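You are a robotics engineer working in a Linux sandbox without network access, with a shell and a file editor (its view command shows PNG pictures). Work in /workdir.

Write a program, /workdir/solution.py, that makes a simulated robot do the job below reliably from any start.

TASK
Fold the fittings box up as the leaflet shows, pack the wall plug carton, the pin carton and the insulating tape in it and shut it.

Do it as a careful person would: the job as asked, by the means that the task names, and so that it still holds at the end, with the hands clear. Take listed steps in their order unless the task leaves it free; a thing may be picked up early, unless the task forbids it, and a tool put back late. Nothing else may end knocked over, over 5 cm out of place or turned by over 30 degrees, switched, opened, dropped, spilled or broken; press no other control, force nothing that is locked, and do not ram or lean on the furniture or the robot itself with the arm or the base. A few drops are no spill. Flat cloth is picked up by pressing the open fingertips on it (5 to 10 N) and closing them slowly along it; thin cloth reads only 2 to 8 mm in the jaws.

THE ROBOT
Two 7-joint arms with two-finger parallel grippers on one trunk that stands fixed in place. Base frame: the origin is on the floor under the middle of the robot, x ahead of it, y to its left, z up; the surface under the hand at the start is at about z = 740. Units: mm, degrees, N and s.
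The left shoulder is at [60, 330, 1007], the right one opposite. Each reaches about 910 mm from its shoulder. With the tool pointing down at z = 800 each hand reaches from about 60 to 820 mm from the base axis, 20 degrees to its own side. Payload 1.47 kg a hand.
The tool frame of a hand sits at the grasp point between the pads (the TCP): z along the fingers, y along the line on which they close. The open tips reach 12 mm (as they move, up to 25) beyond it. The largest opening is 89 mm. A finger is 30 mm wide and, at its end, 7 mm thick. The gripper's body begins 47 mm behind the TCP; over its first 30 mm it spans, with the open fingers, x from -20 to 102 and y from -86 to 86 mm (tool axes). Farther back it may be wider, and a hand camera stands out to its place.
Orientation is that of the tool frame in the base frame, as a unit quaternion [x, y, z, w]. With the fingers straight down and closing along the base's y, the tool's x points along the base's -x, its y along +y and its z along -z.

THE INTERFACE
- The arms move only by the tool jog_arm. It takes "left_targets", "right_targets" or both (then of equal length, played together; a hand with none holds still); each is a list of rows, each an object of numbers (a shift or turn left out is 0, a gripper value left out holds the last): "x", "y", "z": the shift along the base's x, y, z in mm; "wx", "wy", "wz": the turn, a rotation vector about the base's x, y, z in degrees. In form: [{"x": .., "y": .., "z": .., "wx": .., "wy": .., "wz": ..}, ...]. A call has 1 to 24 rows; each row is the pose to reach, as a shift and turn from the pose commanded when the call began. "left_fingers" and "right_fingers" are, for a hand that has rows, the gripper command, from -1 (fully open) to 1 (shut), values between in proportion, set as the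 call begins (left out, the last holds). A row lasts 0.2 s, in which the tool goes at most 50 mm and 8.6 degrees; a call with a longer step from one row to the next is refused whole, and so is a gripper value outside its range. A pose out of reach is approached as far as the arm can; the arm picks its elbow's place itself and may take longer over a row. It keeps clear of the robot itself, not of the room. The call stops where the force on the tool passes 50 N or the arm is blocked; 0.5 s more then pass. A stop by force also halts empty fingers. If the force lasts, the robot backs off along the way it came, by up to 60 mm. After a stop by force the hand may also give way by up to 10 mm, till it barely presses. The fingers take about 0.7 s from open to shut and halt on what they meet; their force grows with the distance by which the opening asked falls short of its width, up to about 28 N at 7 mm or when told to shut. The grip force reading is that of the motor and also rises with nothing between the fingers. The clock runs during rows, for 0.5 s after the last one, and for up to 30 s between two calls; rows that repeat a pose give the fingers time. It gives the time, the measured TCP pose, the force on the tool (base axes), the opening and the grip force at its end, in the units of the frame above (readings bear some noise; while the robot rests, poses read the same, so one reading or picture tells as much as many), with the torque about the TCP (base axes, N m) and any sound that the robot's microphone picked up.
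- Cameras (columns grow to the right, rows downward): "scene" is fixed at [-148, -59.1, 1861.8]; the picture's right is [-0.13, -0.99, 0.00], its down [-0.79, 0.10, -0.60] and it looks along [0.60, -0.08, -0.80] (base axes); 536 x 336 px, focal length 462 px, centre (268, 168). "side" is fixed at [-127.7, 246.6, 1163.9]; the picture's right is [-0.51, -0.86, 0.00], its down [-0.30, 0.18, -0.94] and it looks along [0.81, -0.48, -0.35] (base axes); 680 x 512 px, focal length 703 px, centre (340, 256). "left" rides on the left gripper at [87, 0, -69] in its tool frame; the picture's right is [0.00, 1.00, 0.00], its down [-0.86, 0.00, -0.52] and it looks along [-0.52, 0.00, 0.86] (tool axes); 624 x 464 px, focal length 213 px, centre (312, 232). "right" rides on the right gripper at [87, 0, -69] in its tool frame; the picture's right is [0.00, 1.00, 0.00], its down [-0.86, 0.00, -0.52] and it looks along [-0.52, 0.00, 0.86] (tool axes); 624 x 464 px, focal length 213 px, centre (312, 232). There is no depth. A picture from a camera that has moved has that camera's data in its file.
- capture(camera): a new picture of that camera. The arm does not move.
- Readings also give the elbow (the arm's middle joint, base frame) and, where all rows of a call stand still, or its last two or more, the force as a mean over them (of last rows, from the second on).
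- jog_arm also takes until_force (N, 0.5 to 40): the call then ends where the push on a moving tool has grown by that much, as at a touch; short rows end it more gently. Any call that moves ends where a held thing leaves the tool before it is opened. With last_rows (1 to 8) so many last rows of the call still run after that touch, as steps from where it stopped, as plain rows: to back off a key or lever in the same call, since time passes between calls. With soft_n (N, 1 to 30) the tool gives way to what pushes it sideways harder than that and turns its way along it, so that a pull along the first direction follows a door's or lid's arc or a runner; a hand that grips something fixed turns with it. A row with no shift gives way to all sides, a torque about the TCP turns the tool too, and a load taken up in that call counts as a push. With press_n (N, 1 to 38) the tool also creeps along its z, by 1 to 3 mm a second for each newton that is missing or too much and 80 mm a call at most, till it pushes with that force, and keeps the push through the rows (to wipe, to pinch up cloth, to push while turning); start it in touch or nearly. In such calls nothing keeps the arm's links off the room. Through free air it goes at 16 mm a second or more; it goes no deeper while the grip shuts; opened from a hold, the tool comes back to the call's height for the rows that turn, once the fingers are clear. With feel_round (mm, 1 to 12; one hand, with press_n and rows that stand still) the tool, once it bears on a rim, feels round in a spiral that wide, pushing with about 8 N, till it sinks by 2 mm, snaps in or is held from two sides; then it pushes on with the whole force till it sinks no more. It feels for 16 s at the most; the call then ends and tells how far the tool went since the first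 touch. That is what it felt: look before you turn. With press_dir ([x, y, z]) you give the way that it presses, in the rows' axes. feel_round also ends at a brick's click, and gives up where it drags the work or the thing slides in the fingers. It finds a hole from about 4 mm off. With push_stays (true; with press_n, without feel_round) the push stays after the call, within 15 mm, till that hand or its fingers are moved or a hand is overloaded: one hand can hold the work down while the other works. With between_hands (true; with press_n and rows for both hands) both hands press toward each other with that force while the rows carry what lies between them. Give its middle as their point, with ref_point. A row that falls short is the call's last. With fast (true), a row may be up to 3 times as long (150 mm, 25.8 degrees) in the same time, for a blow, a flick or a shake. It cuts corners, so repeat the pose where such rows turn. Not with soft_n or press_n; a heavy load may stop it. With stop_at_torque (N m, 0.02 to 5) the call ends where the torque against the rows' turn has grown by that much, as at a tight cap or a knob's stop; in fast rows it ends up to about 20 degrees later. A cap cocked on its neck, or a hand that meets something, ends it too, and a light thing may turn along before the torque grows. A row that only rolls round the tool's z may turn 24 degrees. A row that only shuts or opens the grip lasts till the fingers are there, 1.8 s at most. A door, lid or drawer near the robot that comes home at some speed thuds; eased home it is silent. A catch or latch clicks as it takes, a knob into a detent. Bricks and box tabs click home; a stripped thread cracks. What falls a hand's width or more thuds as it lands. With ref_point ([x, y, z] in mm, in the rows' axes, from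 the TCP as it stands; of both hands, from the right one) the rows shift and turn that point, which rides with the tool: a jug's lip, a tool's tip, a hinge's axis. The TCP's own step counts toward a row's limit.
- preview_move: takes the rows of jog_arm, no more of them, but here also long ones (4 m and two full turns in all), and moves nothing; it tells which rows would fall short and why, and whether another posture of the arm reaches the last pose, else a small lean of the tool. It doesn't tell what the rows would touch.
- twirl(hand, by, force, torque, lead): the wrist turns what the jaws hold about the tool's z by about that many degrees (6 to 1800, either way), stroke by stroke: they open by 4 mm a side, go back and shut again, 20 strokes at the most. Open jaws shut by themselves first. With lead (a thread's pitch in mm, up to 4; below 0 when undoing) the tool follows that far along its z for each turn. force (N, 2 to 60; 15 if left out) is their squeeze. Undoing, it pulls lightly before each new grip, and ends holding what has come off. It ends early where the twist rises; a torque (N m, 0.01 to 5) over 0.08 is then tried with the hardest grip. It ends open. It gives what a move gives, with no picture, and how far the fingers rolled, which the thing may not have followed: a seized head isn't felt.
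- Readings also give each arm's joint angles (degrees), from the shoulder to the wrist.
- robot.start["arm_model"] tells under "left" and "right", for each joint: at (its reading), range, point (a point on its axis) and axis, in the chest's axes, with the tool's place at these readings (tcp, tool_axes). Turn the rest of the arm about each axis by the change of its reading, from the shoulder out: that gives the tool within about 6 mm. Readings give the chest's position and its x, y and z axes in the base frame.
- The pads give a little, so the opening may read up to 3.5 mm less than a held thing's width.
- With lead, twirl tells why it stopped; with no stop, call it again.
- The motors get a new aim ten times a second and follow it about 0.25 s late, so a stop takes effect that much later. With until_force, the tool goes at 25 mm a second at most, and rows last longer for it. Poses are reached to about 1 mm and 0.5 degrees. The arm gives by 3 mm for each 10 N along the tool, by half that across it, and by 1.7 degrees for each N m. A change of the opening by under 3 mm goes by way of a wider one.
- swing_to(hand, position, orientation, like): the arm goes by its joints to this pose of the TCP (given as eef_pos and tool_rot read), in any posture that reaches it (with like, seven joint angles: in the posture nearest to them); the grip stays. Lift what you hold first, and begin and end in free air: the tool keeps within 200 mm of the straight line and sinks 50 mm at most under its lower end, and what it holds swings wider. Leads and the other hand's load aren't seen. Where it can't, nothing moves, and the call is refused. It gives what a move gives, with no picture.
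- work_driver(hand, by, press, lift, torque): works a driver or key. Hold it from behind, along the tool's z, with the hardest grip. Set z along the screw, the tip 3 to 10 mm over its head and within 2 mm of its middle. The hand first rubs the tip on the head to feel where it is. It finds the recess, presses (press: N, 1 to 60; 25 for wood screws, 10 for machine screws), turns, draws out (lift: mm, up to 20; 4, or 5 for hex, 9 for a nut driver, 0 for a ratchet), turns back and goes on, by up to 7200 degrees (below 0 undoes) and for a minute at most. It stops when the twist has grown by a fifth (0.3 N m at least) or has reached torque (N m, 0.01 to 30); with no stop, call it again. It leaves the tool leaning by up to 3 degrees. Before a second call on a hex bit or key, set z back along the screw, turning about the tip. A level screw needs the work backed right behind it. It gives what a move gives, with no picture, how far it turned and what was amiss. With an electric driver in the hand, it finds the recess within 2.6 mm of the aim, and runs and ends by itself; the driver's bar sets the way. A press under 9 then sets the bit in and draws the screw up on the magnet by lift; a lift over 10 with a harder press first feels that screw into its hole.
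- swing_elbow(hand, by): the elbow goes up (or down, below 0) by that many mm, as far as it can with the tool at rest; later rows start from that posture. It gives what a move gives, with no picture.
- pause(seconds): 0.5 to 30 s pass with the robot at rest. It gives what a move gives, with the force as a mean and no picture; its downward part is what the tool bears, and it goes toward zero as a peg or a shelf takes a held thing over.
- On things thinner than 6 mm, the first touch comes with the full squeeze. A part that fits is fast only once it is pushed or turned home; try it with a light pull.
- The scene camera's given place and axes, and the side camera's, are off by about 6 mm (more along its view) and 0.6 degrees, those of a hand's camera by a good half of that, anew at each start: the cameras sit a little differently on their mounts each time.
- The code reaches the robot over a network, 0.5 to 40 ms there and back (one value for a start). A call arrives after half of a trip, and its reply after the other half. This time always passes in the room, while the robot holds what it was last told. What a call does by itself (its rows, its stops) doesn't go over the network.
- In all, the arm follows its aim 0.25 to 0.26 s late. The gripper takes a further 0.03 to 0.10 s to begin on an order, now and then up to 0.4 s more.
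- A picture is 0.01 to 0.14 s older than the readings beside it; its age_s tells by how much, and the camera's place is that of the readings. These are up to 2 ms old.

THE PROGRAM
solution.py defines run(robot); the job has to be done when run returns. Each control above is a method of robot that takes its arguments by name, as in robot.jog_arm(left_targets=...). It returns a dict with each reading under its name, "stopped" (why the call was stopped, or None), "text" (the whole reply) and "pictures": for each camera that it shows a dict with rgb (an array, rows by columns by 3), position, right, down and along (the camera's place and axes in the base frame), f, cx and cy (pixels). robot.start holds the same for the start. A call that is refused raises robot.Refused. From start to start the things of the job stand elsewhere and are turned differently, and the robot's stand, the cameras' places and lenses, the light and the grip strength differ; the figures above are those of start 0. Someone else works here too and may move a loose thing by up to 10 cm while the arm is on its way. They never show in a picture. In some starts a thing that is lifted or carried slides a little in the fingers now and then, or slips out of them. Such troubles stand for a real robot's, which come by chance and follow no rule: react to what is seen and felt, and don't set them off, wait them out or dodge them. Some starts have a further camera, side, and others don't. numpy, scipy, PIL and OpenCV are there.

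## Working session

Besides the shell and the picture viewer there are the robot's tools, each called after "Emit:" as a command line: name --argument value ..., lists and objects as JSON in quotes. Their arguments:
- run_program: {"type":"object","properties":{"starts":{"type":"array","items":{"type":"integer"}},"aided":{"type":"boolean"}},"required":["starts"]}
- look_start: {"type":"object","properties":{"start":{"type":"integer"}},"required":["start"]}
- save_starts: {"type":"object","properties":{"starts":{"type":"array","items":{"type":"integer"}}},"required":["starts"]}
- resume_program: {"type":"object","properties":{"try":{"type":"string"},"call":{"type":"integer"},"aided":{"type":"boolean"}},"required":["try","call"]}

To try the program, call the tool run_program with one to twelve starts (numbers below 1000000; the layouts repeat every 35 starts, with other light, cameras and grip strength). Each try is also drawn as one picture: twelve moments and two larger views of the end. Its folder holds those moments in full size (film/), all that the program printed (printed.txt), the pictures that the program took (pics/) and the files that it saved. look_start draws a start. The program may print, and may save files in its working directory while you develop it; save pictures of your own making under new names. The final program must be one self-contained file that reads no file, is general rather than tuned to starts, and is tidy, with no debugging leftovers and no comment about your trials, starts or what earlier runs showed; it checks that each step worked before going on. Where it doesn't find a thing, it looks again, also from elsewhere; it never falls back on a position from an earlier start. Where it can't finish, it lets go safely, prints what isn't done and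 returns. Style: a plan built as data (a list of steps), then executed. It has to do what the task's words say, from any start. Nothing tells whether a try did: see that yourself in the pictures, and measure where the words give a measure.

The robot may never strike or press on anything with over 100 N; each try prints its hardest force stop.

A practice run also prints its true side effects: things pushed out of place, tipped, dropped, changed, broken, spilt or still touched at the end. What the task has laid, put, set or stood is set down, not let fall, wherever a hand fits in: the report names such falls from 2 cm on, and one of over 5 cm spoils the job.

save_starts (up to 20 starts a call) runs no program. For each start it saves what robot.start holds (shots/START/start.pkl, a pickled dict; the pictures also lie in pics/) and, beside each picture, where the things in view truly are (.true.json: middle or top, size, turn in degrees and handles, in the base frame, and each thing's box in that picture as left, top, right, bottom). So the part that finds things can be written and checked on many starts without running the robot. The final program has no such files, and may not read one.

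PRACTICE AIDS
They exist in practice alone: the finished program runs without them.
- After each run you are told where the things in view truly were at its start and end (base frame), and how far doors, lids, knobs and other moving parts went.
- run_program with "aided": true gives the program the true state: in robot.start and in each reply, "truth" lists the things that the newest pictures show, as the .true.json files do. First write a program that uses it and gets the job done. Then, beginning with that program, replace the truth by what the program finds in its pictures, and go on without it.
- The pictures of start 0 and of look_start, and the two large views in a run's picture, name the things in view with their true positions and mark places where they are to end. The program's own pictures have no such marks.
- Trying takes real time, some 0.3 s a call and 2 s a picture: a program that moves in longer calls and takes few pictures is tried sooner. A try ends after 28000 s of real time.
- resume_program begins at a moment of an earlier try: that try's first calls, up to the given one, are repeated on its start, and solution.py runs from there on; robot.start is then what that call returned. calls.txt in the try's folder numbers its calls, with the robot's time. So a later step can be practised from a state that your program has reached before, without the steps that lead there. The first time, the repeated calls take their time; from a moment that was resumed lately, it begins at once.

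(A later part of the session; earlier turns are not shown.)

```bash
cd /workdir; cat w/mk.sh; wc -l w/p?.py; ls runs | tail -5
```

```text
#!/bin/bash
# mk.sh final | mk.sh [LAST [RUN FIRST]]
cd /workdir
cat w/p1.py w/p2.py w/p3.py w/p4.py > solution.py
if [ "$1" != final ]; then
L=${1:-$(python3 -c "import solution;print(len(solution.PLAN)-1)")}
if [ -n "$2" ]; then R=$(basename $(ls -d runs/$2* | head -1))
 echo "RESUME, FIRST, LAST, GIVE_UP = '$R', $3, $L, False" >> solution.py; python3 -c "import pickle;print('$R','call',pickle.load(open('runs/$R/state_$3.pkl','rb'))['rig']['n'] if $3 else 0)"
else echo "RESUME, FIRST, LAST, GIVE_UP = None, 0, $L, False" >> solution.py; fi
cat w/dev2.py >> solution.py; fi
python3 -m py_compile solution.py
  171 w/p1.py
  247 w/p2.py
  389 w/p3.py
  954 w/p4.py
 1761 total
068_start1998
069_start2004
070_start2004
071_start2004
072_start2004
```

```bash
cd /workdir; cat w/p4.py
```

```text
# ---------------------------------------------------------------- hand ways, in the box's axes, for its left side

FRONT_CREASE, BACK_CREASE = vec(0, -48.6, 1), vec(0, 48.3, 1)
LID_CREASE, TUCK_CREASE = vec(0, 52, 53), vec(0, 56, 147.3)
FLOOR_GRIP = tip((40, -33, 1), aim(Y, X))
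FRONT_GRIP = tip((45, -75, 1), aim(rot(Z, 15) @ Y, X))
EARS_GRIP = tip((-77.5, 9, 16), lean(-90, 38, -90))
WALL_GRIP = tip((-78.5, 0, 22), lean(0, 0, -90))
LID_GRIP = tip((-25, 56, 125), lean(0, 0, 180))
PACKING_TILT = 10   # a packing hand leans away from the open lid by this much
REFETCH = 80        # the penalty for having to move a thing once more
UPRIGHT = [(-PACKING_TILT, 0)]
IN_TRAY = lean(-90, PACKING_TILT, -90)
GATE = np.array([(215, 45, 36), (150, -5, 45)])     # things are carried round the open lid's side through these points
OVERHANG = 17       # how far the floor's middle is from the table's edge when the blank is gripped
PITCH = 12          # a hand that takes flat card slopes by this much, which keeps its wrist above the robot's base


def poke(u, v, z, tilt, yaw=0, width=0, finger=0):
    """The fingertips at a point, coming from the left with the camera to the front."""
    return tip((u, v, z), rot(Z, yaw) @ lean(180, tilt, -90), width, finger)


def raised(pose, height):
    return Pose((*pose.p[:2], max(height, pose.p[2])), pose.R)


def under_card(grip):
    """A sloping hand whose open fingers lie above and below flat card, without lifting it."""
    return about(grip(0, 0, TIP), X, -PITCH) * grip + -5 * Z


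def front_way(start, end):
    """Raises the front wall while the box goes from one place to another (base axes)."""
    return [mix(start, end, t) * about(FRONT_CREASE, X, -PITCH - (90 - PITCH) * t) * FRONT_GRIP for t in np.linspace(0, 1, 9)]


def floor_way(blank):
    """Comes up to the overhanging blank, reaches in over its front wall and lifts its floor (base axes)."""
    reach = under_card(FLOOR_GRIP)
    return [blank * pose for pose in (reach + vec(0, -80, 100), reach + vec(0, -80, 7), reach, about(BACK_CREASE, X, -PITCH) * FLOOR_GRIP)]


def edge_ways(edge):
    """Folds the back wall against the table's edge (base axes): the way there, the last push, the way back."""
    def held(pitch, d, z):
        return edge * Pose((0, d, z), rot(X, -pitch)) * Pose(-BACK_CREASE) * FLOOR_GRIP

    def sunk(pitch, angle, off=0):
        c, s = cos_sin(angle)
        return held(pitch, -43 * c - s - off, c - 43 * s)

    there = [held(PITCH, 55, 2), held(22, 30, 1), held(45, -10, 1), held(60, -40, 1)] + [sunk(60, a) for a in (20, 40, 60, 76)]
    back = [sunk(45, 82, 7), sunk(32, 82, 12), held(28, -25, 13)] + [held(PITCH, OVERHANG + 48, z) for z in (13, 1)]
    return there, [sunk(60, a) for a in (82, 86, 90, 94, 98)], back


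def ear_ways(back):
    """Pushes an ear round, far past square: the way there and the way out."""
    sign = -1 if back else 1

    def behind(angle, off=0):
        c, s = cos_sin(angle)
        if back:
            radius, tilt, yaw, crease = 32, 57, np.interp(angle, (0, 70, 140), (0, 15, 18)), vec(-78.4, 52.5, 20)
        else:
            radius, tilt, yaw, crease = np.interp(angle, (20, 60, 120, 145), (30, 21, 21, 30)), 45, 0, vec(-78.4, -48.5, 13)
        touch = crease + radius * vec(-c, sign * s, 0) + (1 + off) * vec(-s, -sign * c, 0)
        return poke(*touch + rot(Z, yaw) @ vec(-4, sign * np.clip(angle - 90, -15, 15), 0), tilt, yaw)

    there = [behind(0, 10) + vec(-45, 0, 15), behind(0, 10)] + [behind(a) for a in (20, 40, 60, 75, 90, 105, 120, 135, 150, 172 if back else 165)]
    return there, [behind(a, 3) for a in (145, 120, 105, 90)] + [behind(90) + vec(-70, 0, 15)]


def ears_pitched(angle):
    """Pitching the pinched ears toward each other draws the back wall upright."""
    return about(vec(-78, -7, 26), X, -angle) * EARS_GRIP + vec(0, 0, -4)


def under_flap(u, z, tilt, width=0):
    return poke(u, 0, z, tilt, 0, width, -1)


def outside_wall(u, z, tilt, width):
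    return poke(u, 0, z, tilt, 0, width, 1)


def behind_wing(angle, off=0):
    c, s = cos_sin(angle)
    touch = vec(-72.5, 55, 108) + np.interp(angle, (120, 160), (28, 33)) * vec(-c, -s, 0) + (1 + off) * vec(-s, c, 0)
    R = rot(Z, np.interp(angle, (0, 60, 150), (-15, 0, 15))) @ lean(180, 60, 0)
    return tip(touch + vec(-5 * s, -7 * np.clip((angle - 90) / 20, -1, 1), 0), R)


def tuck_bent(angle):
    return about(TUCK_CREASE, X, angle) * tip((-12, 56, 165), lean(0, 40, 0))


def over_lid(radius, angle, pitch, finger):
    """One of two parted fingertips on an arc about the lid's crease."""
    c, s = cos_sin(angle)
    return tip(LID_CREASE + radius * vec(0, -s, c), lean(-90, pitch, 0), 36, finger)


def lid_way(ajar):
    """Straddles the edge of a lid that leans forward by so much, which curls the tuck in, and draws it down."""
    arc = [over_lid(87, angle, np.interp(angle, (25, 80), (0, 25)), 1) for angle in np.linspace(ajar + 12, 86, 11)]
    return [arc[0] + rot(X, ajar) @ (50 * Z)] + arc


SIDE_VIEW = poke(-190, 20, 110, 50)
NUDGE = [poke(*point, 58, -20) for point in ((-150, 90, 30), (-74, 90, 24), (-66, 70, 26), (-66, 63, 26), (-66, 63, 26), (-66, 66, 26),
                                             (-66, 70, 26), (-66, 74, 26), (-74, 90, 24), (-160, 90, 30))]
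EARS_WAY = [SIDE_VIEW] + [pose for back in (True, False) for way in ear_ways(back) for pose in way]
PINCH_WAY = [EARS_GRIP + 80 * Z, EARS_GRIP, ears_pitched(38)]
ROLL_WAY = [under_flap(-215, 110, 52), under_flap(-215, 12, 52), under_flap(-128, 66, 45), outside_wall(-84, 33, 45, 40), outside_wall(-83, 14, 0, 40)]
WING_IN = [behind_wing(0, 18) + vec(-70, 0, 30), behind_wing(0, 18)] + [behind_wing(a) for a in (10, 30, 50, 70, 90, 110, 130, 150, 164)]
WING_OUT = [behind_wing(a, 4) for a in (150, 125, 100, 85)] + [behind_wing(85) + vec(-70, -10, 40), behind_wing(85) + vec(-110, -10, 130)]
BACKSTOP = [poke(0, 66, 36, 64, -24) + shift for shift in (vec(-190, 10, 90), vec(-130, 30, 20), vec(0, 12, 0), 0)]
TUCK_WAY = [tuck_bent(a) for a in (0, 15, 30, 50, 70, 88, 105)]
PUSH_LID = [over_lid(*row, -1) for row in ((57, 73, 18), (59, 78, 10), (61, 83, 2), (62, 87, -4), (62, 91, -8))]


def for_side(way, side):
    return [sided(pose, side) for pose in way]


HANDY = ((535, 472, 430), (10, -95, 210), (-91, -74, -62))     # x, y and yaw that suit both arms at a table turned -90, -45 and 0
TURNED = flat(362, 205, -130, TOP), flat(388, 205, -112, TOP)  # at a table turned 0, for the left ears and for shutting
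LEFT_EARS = [('left', EARS_WAY[::3]), ('left', NUDGE[:4])]
FOLDING = [(hand, for_side(ROLL_WAY, hand)) for hand in HANDS] + [
    ('right', for_side(EARS_WAY[::3], 'right')), ('left', PINCH_WAY), ('right', front_way(Pose(), Pose())[-1:])]
CLOSING = [('left', BACKSTOP), ('right', [sided(LID_GRIP, 'right')] + TUCK_WAY[::3]), ('left', [LID_GRIP + 90 * Z, LID_GRIP])] + [
    (hand, for_side(WING_IN[::3], hand)) for hand in HANDS] + [('right', lid_way(0)[::5] + PUSH_LID[-1:])] + [
    (hand, [Pose((0, 0, z), IN_TRAY) for z in (150, 30)]) for hand in HANDS]


def hand_balls(way, width=0):
    """Balls (middle and radius) round a hand in each pose of a way."""
    balls = np.vstack([Arm.fingers(width), Arm.HAND[:-1]])
    return np.vstack([np.c_[pose(balls[:, :3]), balls[:, 3]] for pose in way])


def tray_solids(pose, height=193):
    return {'tray': (pose, vec(-80, -50, 0), vec(80, 50, 54)), 'lid': (pose, vec(-110, 48, 0), vec(110, 66, height))}


def card_balls(way, folds):
    """Points all over the card, all along its way."""
    points = np.vstack([part for rim, _ in Box(Pose(), folds).rims() for part in (rim[::2], (rim[::4] + rim.mean(0)) / 2)])
    return np.vstack([np.c_[pose(points), np.zeros(len(points))] for pose in along(way, 25, 5)])


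def lowest(balls, table):
    return balls[balls[:, 2] - balls[:, 3] < table + 32]


LOW_WAYS = [for_side(way, hand) for way in (ROLL_WAY[:3], EARS_WAY) for hand in HANDS] + [NUDGE, PINCH_WAY]
HANDS_SWEEP = lowest(np.vstack([hand_balls(along(way)) for way in LOW_WAYS]), 0)


@dataclass
class Carry:
    """A way to move a thing: the hand, its pose on the thing, and the width that it grips."""
    name: str
    hand: str
    grasp: Pose
    width: float

    def way(self, route):
        return [place * self.grasp for place in route]

    def lengthways(self, place):
        """The level direction in which the fingers do not centre the thing."""
        return unit((place * self.grasp).R[:, 0] * (1, 1, 0))

    def approach(self, place):
        """Two poses over a thing: one in free air, and one from which the camera sees it well."""
        hover = place * self.grasp * Pose((0, 0, -60)) + 50 * Z
        return [hover + 110 * Z, hover]

    def whole_way(self, route):
        return self.approach(route[0]) + self.way(route)

    def slot(self, tray):
        return Pose(tray(THINGS[self.name].slot), tray.R @ IN_TRAY @ self.grasp.R.T)

    def route_to(self, tray, start, side, turn, spot):
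        """The thing's poses on its way round one side of the open lid. At a spot it is turned by about so much."""
        turn += wrapped(self.slot(tray).yaw - start.yaw - turn)
        route = [start + 32 * Z] + [Pose(tray(*spot, 32), rot(Z, turn * t) @ start.R) for t in (0, 0.33, 0.66, 1)]
        (wide, level, z), gate = GATE
        onward = [(side * max(side * spot[0], wide), spot[1], z), (side * wide, min(spot[1], level), z), gate * (side, 1, 1)]
        return route + [Pose(tray(point), route[-1].R) for point in onward]

    def route_into(self, tray, side):
        slot, (u, v, _) = self.slot(tray), THINGS[self.name].slot
        return [Pose(tray(*point, 70), slot.R) for point in (GATE[1, :2] * (side, 1), (u, -6), (u, v))] + [slot]


# ---------------------------------------------------------------- the job

class Job:
    """What is known of the box, the table and the things, and the steps that work on them."""

    def __init__(self, robot):
        self.rig = Rig(robot)
        self.eyes = Eyes(self.rig)
        self.rig.solids['trunk'] = (Pose(), vec(-150, -430, 0), vec(155, 430, 740))
        self.box = self.table = None
        self.edge = self.earing = self.folding = self.closing = None       # the places of the work, in its order
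        self.things = {}        # name: pose of each thing that lies on the table
        self.views = []         # the latest pictures of the box

    # ---- looking

    def on_box(self, way, side='left'):
        return self.box.pose * sided(way, side) if isinstance(way, Pose) else [self.on_box(pose, side) for pose in way]

    def nearer(self, point):
        return min(HANDS, key=lambda hand: np.linalg.norm(point - self.rig.arm[hand].shoulder))

    def lookout(self, hand, point, bearing=0, distance=280, tilt=0):
        """A pose from which a hand's camera sees a point; far points are seen with a lean."""
        out = (point - self.rig.arm[hand].shoulder)[:2]
        R = lean(bearing_of(-out), max(tilt, np.interp(np.linalg.norm(out), (450, 900), (0, 45))), bearing_of(out) + bearing)
        return Pose(point - distance * R[:, 2], R)

    def look_from(self, hand, pose):
        self.rig.enter(hand, [pose])
        self.rig.grip(hand, 0)
        return self.eyes.view(hand)

    def rest(self, *hands):
        for hand in hands:
            home = Pose((390, -410 * SIDE[hand], TOP + 290), lean(0, 0, 0))
            if gap(self.rig.aimed[hand], home)[0] > 20:
                self.rig.enter(hand, [home])

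    def views_from(self, hands, rise):
        """What some hands see; those that hold no card go so much higher for it."""
        places = {hand: self.rig.aimed[hand] for hand in hands if rise and not 1 < self.rig.width(hand) < 9}
        if places:
            self.rig.both({hand: pose + rise * Z for hand, pose in places.items()})
        self.rig.wait(0.5)
        views = [self.eyes.view(hand) for hand in hands]
        if places:
            self.rig.both(places)
        return views

    def see(self, hands=HANDS, **spread):
        """Finds the box anew. Creases that are named may be that far from what is expected; returns all angles."""
        spread = {name.replace('_', ' '): value for name, value in spread.items()}
        spread.setdefault('others', 4)
        for rise in (0, 40, 90):
            self.views = self.views_from(hands, rise)
            fits = [self.eyes.fit(self.views, self.box, spread)]
            if fits[0][1] < 0.6:
                fits.append(self.eyes.fit(self.views, self.eyes.search(self.views, self.box, 120, (-25, 0, 25)), spread))
            box, found = max(fits, key=lambda fit: fit[1])
            if found > 0.3:
                self.settle(box.pose)
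                return box.folds
        raise Failed('the box is not to be seen')

    def settle(self, pose):
        """Notes where the box stands, for the arms to keep clear of it."""
        self.box.pose = pose
        if self.box.folds['back']:
            self.rig.card = tray_solids(pose, 54 if self.box.folds['lid'] > 45 else 193)

    def on_table(self, point, margin=0):
        t, d = self.table.inv()(point)[:2]
        return t > margin and margin < d < self.rig.solids['wall'][1][1] - margin and t < 780

    def overboard(self, points):
        """A penalty for carrying a thing through points from which it could fall off the table."""
        return np.maximum(0, 35 - self.table.inv()(points)[:, :2].min(1)).sum() / 2

    def in_box(self, point):
        return box_distance(self.box.pose.inv()(point)[:2], vec(-70, -42), vec(70, 42)) == 0

    def look_for(self, name):
        """Looks for a thing where it was last seen, then over the box and all along the table."""
        spots = [self.things[name].p] if name in self.things else []
        for spot in spots + [self.box.pose.p] + [self.table(t, d, 0) for t, d in ((100, 280), (550, 230), (100, 80), (330, 250), (750, 200))]:
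            hand = self.nearer(spot)
            self.rest(OTHER[hand])
            pose = self.eyes.thing([self.look_from(hand, self.lookout(hand, spot, distance=300))], THINGS[name], TOP, self.on_table)
            if pose:
                self.things[name] = pose
                break
        self.rest(hand)
        return pose

    def find(self, name):
        if not self.look_for(name):
            raise Failed(f'the {name} is not to be found')

    def note_room(self, views):
        self.table = self.eyes.table(views, self.box.pose)
        left, front = self.eyes.stand(views, self.table, self.box.pose) - 10
        self.rig.solids.update(table=(self.table, vec(0, 0, -TOP), vec(1500, 800, -20)),
                               leaflet=(self.table * Pose((left, front, 0), rot(X, -27)), vec(0, 0, 0), vec(1100, 100, 300)),
                               others=(self.table, vec(695, 220, 0), vec(1500, 600, 110)),
                               wall=(self.table, vec(-1500, front + 195, -TOP), vec(2500, front + 300, 2000)))

    def survey(self):
        """Finds the blank, the table and the things, and from several views how the cameras sit."""
< truncated lines 312-644 >
...angle in range(4, 101, 8)])[1]
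            if self.see(['left'], back=10)['back'] > 64:
                return
            if again:
                self.pinch_floor()
        raise Failed('the back wall does not stay up')

    def raise_front_wall(self):
        """The right hand takes the front wall alone, turns it upright and keeps hold of it."""
        way = front_way(self.box.pose, self.earing)
        self.rig.go('right', way[0], step=15)
        self.pinch('right')
        self.rig.enter('left', self.ears_way(self.earing, 'left', 130))
        self.rig.go('right', way[1:])
        self.box.folds.update(front=88, back=71)
        self.settle(self.earing)
        if not self.holds_card('right'):
            raise Failed('the front wall slipped out')

    @staticmethod
    def ears_way(place, hand, height=0):
        way = [SIDE_VIEW + vec(-height / 2, 0, height)] + EARS_WAY[::3] + (NUDGE[:4] if hand == 'left' else [])
        return [place * pose for pose in for_side(way, hand)]

    def fold_ears(self, hand):
        """Folds both ears of a side in. On the left the back wall is then nudged forward."""
        rig, ears = self.rig, {f'{hand} back ear': ear_ways(True), f'{hand} front ear': ear_ways(False)}
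        if hand == 'right':
            rig.enter(hand, self.ears_way(self.box.pose, hand, 40))
        rig.go(hand, self.on_box(SIDE_VIEW, hand), 0)
        self.see(back=8)
        for _ in range(3):
            for name, (there, out) in ears.items():
                rig.go(hand, self.on_box(there, hand), step=20)
                rig.wait(4)
                rig.go(hand, self.on_box(out, hand), step=20)
                self.box.folds[name] = 94
            if hand == 'left':
                rig.go(hand, self.on_box(NUDGE), step=25)
                self.box.folds['back'] = 77
            rig.go(hand, self.on_box(SIDE_VIEW, hand))
            self.see(back=8)
            ears = {name: way for name, way in ears.items() if not self.eyes.folded(self.views[HANDS.index(hand):][:1], self.box, name)}
            if not ears:
                return
        raise Failed(f'the {hand} ears do not stay in')

    def hold_ears(self):
        """The left hand pinches the tips of both left ears, which holds the front and the back wall upright."""
        rig = self.rig
        if gap(self.earing, self.folding)[1] > 1:
            self.shift_box(self.folding)
            self.see(back=8)
        rig.enter('left', self.on_box(PINCH_WAY), [self.on_box(way, 'right') for way in (EARS_WAY[::3], ROLL_WAY + [WALL_GRIP + 45 * Z])])
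        rig.go('left', self.on_box(EARS_GRIP + 50 * Z), 24)
        rig.go('left', self.on_box(EARS_GRIP), step=20)
        self.pinch('left')
        rig.go('left', self.on_box([ears_pitched(angle) for angle in (0, 10, 20, 30, 38)]), turn=4)
        rig.let_go('right', 25)
        rig.go('right', rig.aimed['right'] + 110 * Z)
        rig.go('left', rig.aimed['left'] + 3 * Z)
        rig.go('right', rig.aimed['right'] + self.box.pose.R @ vec(80, -60, 40))
        self.box.folds.update({'back': 88, 'left back ear': 90, 'left front ear': 90})
        if not self.holds_card('left'):
            raise Failed('the ears slipped out')

    def roll_wall(self, hand):
        """Lifts a side flap, rolls it over the ears and presses the ridge till its tabs click home."""
        rig, holder = self.rig, OTHER[hand]

        def go(*way, width=None, **options):
            rig.go(hand, self.on_box(way, hand), width, **options)

        rig.enter(hand, self.on_box(ROLL_WAY + [WALL_GRIP] * (hand == 'right'), hand))
        rig.grip(hand, 0)
        self.see()
        held, clicks = rig.aimed[holder], rig.clicks
        tilt = about(vec(-81 * SIDE[hand], 0, 0), Y, -9 * SIDE[hand])
        rig.both({holder: self.box.pose * tilt * self.box.pose.inv() * held, hand: self.on_box(under_flap(-215, 12, 52), hand)}, turn=4)
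        go(under_flap(-176, 12, 52), step=20)
        rig.both({holder: held, hand: self.on_box(under_flap(-168, 28, 52), hand)}, turn=4)
        go(under_flap(-150, 50, 50), under_flap(-128, 66, 45), step=15)
        for across in (-78, -80, -76):
            go(under_flap(-122, 66, 45, 40), width=40)
            go(under_flap(-90, 66, 45, 40), step=15)
            go(outside_wall(-84.5, 33, 45, 40), step=15)
            go(outside_wall(-83, 30, 30, 40), outside_wall(-83, 28, 15, 40), outside_wall(-83, 28, 0, 40), step=10, turn=5)
            go(outside_wall(-83, 28, 0, 25), width=25)
            go(outside_wall(-83, 28, 0, 25), outside_wall(-83, 14, 0, 25), step=8)      # this stroke draws the ridge flat
            go(outside_wall(-82.5, 12, 0, 20), width=20)
            rig.grip(hand, 20)
            go(outside_wall(-82, 12, 0, 7), width=0)
            rig.grip(hand, 0)
            rig.grip(hand, 20)
            go(outside_wall(-88, 70, 0, 20))
            go(outside_wall(across, 62, 0, 0), width=0)
            go(outside_wall(across, 46, 0, 0), step=5)
            go(outside_wall(across, 66, 0, 0))
            if rig.clicks > clicks:
                self.box.folds.update({f'{hand} {name}': 90 for name in ('outer', 'ridge', 'inner')})
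                return
            go(outside_wall(-85, 100, 10, 0), under_flap(-170, 110, 45), under_flap(-170, 66, 45))
        raise Failed(f'the {hand} wall does not lock')

    def grip_wall(self):
        self.rig.go('right', self.on_box(WALL_GRIP + 45 * Z, 'right'), 24)
        self.rig.go('right', self.on_box(WALL_GRIP, 'right'), step=20)
        self.pinch('right', 6.5)

    def hold_wall(self):
        """The right hand takes the box over by its finished wall."""
        self.grip_wall()
        self.rig.let_go('left', 24)
        self.rig.go('left', [self.rig.aimed['left'] + self.box.pose.R @ shift for shift in (vec(0, 0, 110), vec(-80, -30, 140))])
        self.box.folds.update(front=86, back=86)

    def leave(self, hand):
        """Takes a hand up and off to its own side of the box."""
        local = self.box.pose.inv() * self.rig.aimed[hand]
        height = max(local.p[2], 110)
        self.rig.go(hand, self.on_box([raised(local, height), Pose((230 * SIDE[hand], min(local.p[1], -10), max(height, 190)), local.R)]))

    def shift_box(self, place):
        """The left hand makes way, and the right one slides the box that it holds to a place."""
        self.leave('left')
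        self.rig.go('right', [pose * self.box.pose.inv() * self.rig.aimed['right'] for pose in along([self.box.pose, place])], step=20)
        self.settle(place)

    def release_wall(self):
        self.rig.let_go('right', 18)
        self.leave('right')
        self.see()

    def set_tray(self):
        """Slides the tray, held by its right wall, to where it is packed and shut. A wide turn needs a new grip."""
        if gap(self.box.pose, self.closing)[1] > 20:
            self.leave('left')
            self.release_wall()
            self.rig.enter('right', self.on_box([WALL_GRIP + 130 * Z, WALL_GRIP], 'right') + [self.closing * sided(WALL_GRIP, 'right')])
            self.grip_wall()
        self.shift_box(self.closing)
        self.release_wall()

    # ---- packing and shutting

    def put_in(self, carry, side):
        """Looks where the tray stands, sets a held thing down in it and checks that it lies there."""
        hand = carry.hand
        for _ in range(3):
            self.see([hand])
            place = self.rig.aimed[hand] * carry.grasp.inv()
            shift = np.clip(self.views[0].shift_of(THINGS[carry.name], place, carry.lengthways(place)), -15, 15)
            if abs(shift) > 5:
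                carry.grasp += -shift * carry.lengthways(Pose())
            route = carry.route_into(self.box.pose, side)
            if not self.bring(carry, route[:-1]):
                return
            if self.set_down(carry, route[-1], 8):
                self.rig.go(hand, self.on_box(Pose((0, -15, 190), lean(0, 0, -90))), 60)
                self.see([hand])
                self.leave(hand)
                if not self.eyes.thing(self.views, THINGS[carry.name], route[-1].p[2], self.in_box):
                    self.look_for(carry.name)
                return
            if not self.bring(carry, route[1::-1]):
                return
        raise Failed(f'the {carry.name} does not go into the tray')

    def pack(self, name):
        """Sets a thing down in the tray, after fetching it nearer if it cannot well be taken from above."""
        for _ in range(8):
            start, tray = self.things[name], self.box.pose
            if self.in_box(start.p):
                del self.things[name]
                return
            self.rest(*HANDS)
            cost, choice = self.packing(name, start, tray, 300)
            nearer = self.parking(name, vec(*start.p, 0)[None], lambda place: 0, cost - 20) if cost > REFETCH else None
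            if nearer:
                self.park(*nearer)
            elif choice:
                carry, side = choice[:2]
                route = carry.route_to(tray, start, *choice[1:]) + carry.route_into(tray, side)
                if self.take(carry, route) and self.bring(carry, carry.route_to(tray, self.things[name], *choice[1:])):
                    self.put_in(carry, side)
            else:
                raise Failed(f'the {name} is out of reach')
        raise Failed(f'the {name} could not be packed')

    def fold_wing(self, hand):
        """One hand pinches the upright lid while the other pushes a wing round, far past square."""
        rig, holder, name = self.rig, OTHER[hand], f'{hand} wing'
        rig.enter(holder, self.on_box([LID_GRIP + 110 * Z, LID_GRIP], holder) + (self.on_box(TUCK_WAY[::3]) if holder == 'right' else []))
        rig.grip(holder, 60)
        rig.enter(hand, self.on_box(WING_OUT[-1:] + WING_IN[::2], hand))
        rig.grip(hand, 0)
        self.see()
        rig.go(holder, self.on_box(LID_GRIP + 90 * Z, holder))
        rig.go(holder, self.on_box(LID_GRIP, holder), step=25)
        self.pinch(holder)
        for _ in range(3):
            rig.go(hand, self.on_box(WING_IN, hand), step=20)
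            rig.wait(4)
            rig.go(hand, self.on_box(WING_OUT, hand), step=20)
            self.box.folds[name] = 96
            self.see()
            if self.eyes.folded(self.views, self.box, name):
                break
        else:
            raise Failed(f'the {name} does not stay in')
        if holder == 'left':
            rig.let_go(holder, 30)
            rig.go(holder, [rig.aimed[holder] + self.box.pose.R @ shift for shift in (vec(0, 0, 100), vec(-200, -30, 100))])
            rig.go(hand, rig.aimed[hand] + 40 * Z)

    def fold_tuck(self):
        """The left fingers go behind the box as a stop; the right ones bend the tuck over."""
        rig = self.rig
        rig.enter('left', self.on_box(BACKSTOP), [self.on_box(lid_way(0)[::5] + PUSH_LID[-1:])])
        rig.go('left', self.on_box(BACKSTOP[:-1]), 0)
        rig.go('left', self.on_box(BACKSTOP[-1]), step=10)
        rig.let_go('right', 16)
        rig.go('right', self.on_box(TUCK_WAY[0]))
        self.pinch('right')
        rig.go('right', self.on_box(TUCK_WAY[1:]))
        rig.wait(4)
        rig.go('right', self.on_box([tuck_bent(85), tuck_bent(62)]))
        rig.let_go('right', 20)
        off = rig.aimed['right'] * Pose((0, 0, -55))
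        rig.go('right', [off, off + self.box.pose.R @ vec(0, -25, 60)])
        self.box.folds['tuck'] = 61

    def shut_lid(self):
        """One fingertip draws the lid down with the tuck curled in; the other pushes it home."""
        rig, way = self.rig, lid_way(0)
        above = way[0] + 40 * Z
        rig.enter('right', self.on_box([above] + way[::5] + PUSH_LID[-1:]))
        rig.grip('right', 36)
        for _ in range(3):
            rig.go('right', self.on_box([raised(way[0], 190), way[0]]))
            rig.go('right', self.on_box(way[1:]), step=10)
            rig.go('right', self.on_box(PUSH_LID), step=10, turn=4)
            rig.wait(4)
            rig.go('right', rig.aimed['right'] + 80 * Z, step=15)
            rig.go('right', self.on_box(above))
            self.box.folds.update(back=91, lid=90, tuck=85)
            self.see(['right'])
            ajar, box = self.eyes.fullest(self.views[0], self.box, [{'lid': angle, 'tuck': 62} for angle in range(0, 71, 5)])
            if ajar < 1.15 * self.views[0].support(self.box.pose, self.box.rims()):
                return
            self.box = box
            way = lid_way(self.see(['right'], lid=8, tuck=12)['lid'])
        raise Failed('the lid does not stay shut')

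    def clear_hands(self):
        self.rig.go('left', self.on_box(BACKSTOP[-2::-1]), step=25)
        self.rest(*HANDS)

    def give_up(self):
        """Sets down what the hands hold, opens them a little and draws them back."""
        rig = self.rig
        for hand in HANDS:
            rig.aimed[hand] = rig.at(hand)
            holding = rig.last[hand + '_gripper_force'] > 5
            if holding and rig.width(hand) > 25:
                rig.move({hand: Pose((*rig.aimed[hand].p[:2], TOP + 25), rig.aimed[hand].R)}, step=8, until_force=3)
            if holding:
                rig.let_go(hand, min(rig.width(hand) + 16, WIDE))
            if rig.aimed[hand].p[2] < TOP + 230:
                back = rig.aimed[hand] * Pose((0, 0, -90))
                rig.move({hand: [back, raised(back, TOP + 250)]}, step=20)


PLAN = [
    ('find the box and the things', Job.survey),
    ('choose where to work', Job.choose_places),
    ("clear the blank's way", Job.make_room, False),
    ('slide the blank to the edge', Job.slide_to_edge),
    ('make room for folding', Job.make_room, True),
    ('grip the blank', Job.grip_floor),
    ('fold the back wall up', Job.fold_back_wall),
    ('fold the front wall up', Job.raise_front_wall),
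    ('fold the left ears in', Job.fold_ears, 'left'),
    ('hold the walls by the left ears', Job.hold_ears),
    ('fold the right ears in', Job.fold_ears, 'right'),
    ('roll the right wall', Job.roll_wall, 'right'),
    ('hold the right wall', Job.hold_wall),
    ('roll the left wall', Job.roll_wall, 'left'),
    ('set the tray down', Job.set_tray),
    ('pack the wall plug carton', Job.pack, 'wall plug carton'),
    ('pack the pin carton', Job.pack, 'pin carton'),
    ('pack the insulating tape', Job.pack, 'insulating tape'),
    ('fold the right wing in', Job.fold_wing, 'right'),
    ('fold the left wing in', Job.fold_wing, 'left'),
    ('fold the tuck', Job.fold_tuck),
    ('shut the lid', Job.shut_lid),
    ('take the hands away', Job.clear_hands),
]


def run(robot):
    job = Job(robot)
    for done, (title, step, *arguments) in enumerate(PLAN):
        try:
            step(job, *arguments)
        except (Failed, robot.Refused) as trouble:
            print(f'Could not {title}: {trouble}.')
            print('Not done:', '; '.join(entry[0] for entry in PLAN[done:]))
            job.give_up()
            return
    print('The box is folded, packed and shut.')
```

```bash
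cd /workdir; w/mk.sh; cat w/dev2.py | head -80
```

```text
# ================================================================ dev harness (never in the final program)
import pickle, time, traceback
np.set_printoptions(precision=1, suppress=True, linewidth=200)
LOG = open('log.txt', 'w')
def say(*a): print(*a, file=LOG, flush=True)
class DevRig(Rig):
    n = 0
    def __init__(self, robot):
        super().__init__(robot); self.T = {}; self.note(robot.start)
    def note(self, rep):
        for t in rep.get('truth') or []: self.T[t['name'].replace('fittings box ', '')] = dict(t, t=self.last['time'])
    def call(self, control, **a):
        self.n += 1
        try: rep = super().call(control, **a)
        except self.robot.Refused as e: say('   REFUSED', control, str(e)[:200]); raise
        self.note(rep)
        if rep.get('stopped') and 'as much as was asked' not in rep['stopped']: say(f'   [{self.n}] stopped:', rep['stopped'][:90], self.width('left'), self.width('right'))
        for l in rep.get('text', '').split('\n'):
            if l.startswith('heard'): say(f'   [{self.n}]', l[:80])
        if control != 'capture':
            print(self.n, control, f"{self.last['time']:.0f}", self.state(), *(f"{h[0]}: {self.at(h).p.round()} F{self.force(h).round()} w{self.width(h)} {self.J(h)}" for h in HANDS), file=FULL, flush=True)
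            for h in HANDS:
                if np.linalg.norm(self.force(h)) > 22: say(f'   [{self.n}] force', h, self.force(h))
        if control == 'swing_to' and np.abs(np.array(a['like']) - self.last[a['hand'] + '_joint angles']).max() > 12: say('   swing wanted', np.round(a['like']), 'got', self.J(a['hand']))
        return rep
    def ranked_postures(self, hand, way, pa):
        q, c = super().ranked_postures(hand, way, pa)
        if c[0] > 70: say('   posture', hand, np.round(np.degrees(q[0])), 'cost', round(c[0]))
        return q, c
    def J(self, h): return np.round(self.last[h + '_joint angles']).astype(int)
    def true_box(self):
        t = self.T.get('fittings box'); return t and flat(*t['centre'][:2], t['yaw'], TOP)
    def state(self):
        sh = lambda n: ''.join(w[0] for w in n.replace('wing', 'G').split()).upper()
        done = self.clicks > 1
        s = ' '.join(f"{sh(n)}={t['now']:.0f}" + ('' if t['t'] == self.last['time'] else '?') for n, t in sorted(self.T.items()) if abs(t.get('now', 0)) > 2.5 and not (done and ('ear' in n or n.count(' ') > 1 and 'wing' not in n)))
        t = self.T.get('fittings box')
        if t and JOB and JOB[0].box: s += f" | {np.round(JOB[0].box.pose.inv()(t['centre'])).astype(int)} {wrapped(t['yaw'] - JOB[0].box.pose.yaw):.0f} tilt {t['tilt']}"
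        return s
FULL = open('full.txt', 'w'); JOB = []
class DevEyes(Eyes):
    def fit(self, views, box, spread, **k):
        r = super().fit(views, box, spread, **k); self.found = r[1]; return r
    def view(self, hand, picture=None):
        picture = picture or self.rig.picture(hand)
        pickle.dump(dict(hand=hand, pic={k: v for k, v in picture.items() if k != 'rgb'}, bulk=self.rig.bulk(), offsets=self.offsets, tints=self.tints, T=self.rig.T, now=self.rig.last['time'],
                         box=JOB[0].box and (JOB[0].box.pose.p, JOB[0].box.pose.R, JOB[0].box.folds)), open(f'view_{self.rig.n:03d}_{hand}.pkl', 'wb'))
        return super().view(hand, picture)
    def folded(self, views, box, name):
        a = super().folded(views, box, name); sc = [sum(v.rim_seen(Box(box.pose, box.folds | {name: x}), name) for v in views) for x in range(0, 111, 5)]
        say('   folded', name, a, round(max(sc[17:]), 1), round(max(sc[:15]), 1), 5 * int(np.argmax(sc))); return a
    def fullest(self, view, box, guesses):
        a = super().fullest(view, box, guesses)
        if box.folds['lid']: say('   fullest', round(a[0]), a[1].folds['lid'])
        return a
class DevView(View):
    def shift_of(self, thing, place, way):
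        s = super().shift_of(thing, place, way); name = [k for k in THINGS if THINGS[k] is thing][0]; t = JOB[0].rig.T.get(name)
        if t: d = t['centre'] - place(0, 0, thing.size[2] / 2); say(f"   shift [{JOB[0].rig.n}] {name[:4]} seen {s:.0f} true {d @ way:.0f} dz {d[2]:.0f} tilt {t['tilt']}")
        return s
Rig, Eyes0, Eyes, View = DevRig, Eyes, DevEyes, DevView
class DevJob(Job):
    def see(self, *a, **k):
        before = self.box.pose; folds = super().see(*a, **k)
        say(f'   see [{self.rig.n}] found {self.eyes.found:.2f} moved {(before.inv() * self.box.pose).p[:2]} {wrapped(self.box.pose.yaw - before.yaw):.1f} fw {folds["front"]:.0f} bw {folds["back"]:.0f} lid {folds["lid"]:.0f} :', self.rig.state())
        return folds
    def err(self, name):
        t = self.rig.T.get(name); p = self.things.get(name)
        return f"{name[:4]} {(p.p - t['centre'])[:2]} {0 if THINGS[name].round else wrapped(2 * (p.yaw - t['yaw'])) / 2:.0f} z{t['centre'][2] - TOP:.0f} t{t['tilt']}" if t and p else ''
    def survey(self):
        super().survey(); say('   offsets', *[o.round(2).tolist() for o in self.eyes.offsets.values()], 'table', self.table.p[:2], round(self.table.yaw, 2), 'leaflet', self.table.inv()(self.rig.solids['leaflet'][0].p)[:2], *map(self.err, THINGS))
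    def choose_places(self):
        super().choose_places(); say('   W', self.folding.p[:2], round(self.folding.yaw), 'C', self.closing.p[:2], round(self.closing.yaw), 'edge', self.table.inv()(self.edge.p)[0].round())
    def look_for(self, name):
        r = super().look_for(name); say(f'   look_for [{self.rig.n}]', name, bool(r), self.err(name)); return r
    def take(self, c, route):
        a = self.table.inv()(self.things[c.name].p)[:2].round(); r = super().take(c, route)
        say(f'   take [{self.rig.n}]', c.hand, 'tilt', round(math.degrees(math.acos(-c.grasp.R[2, 2]))), round(c.grasp.yaw), a, r, self.rig.width(c.hand), self.err(c.name)); return r
```

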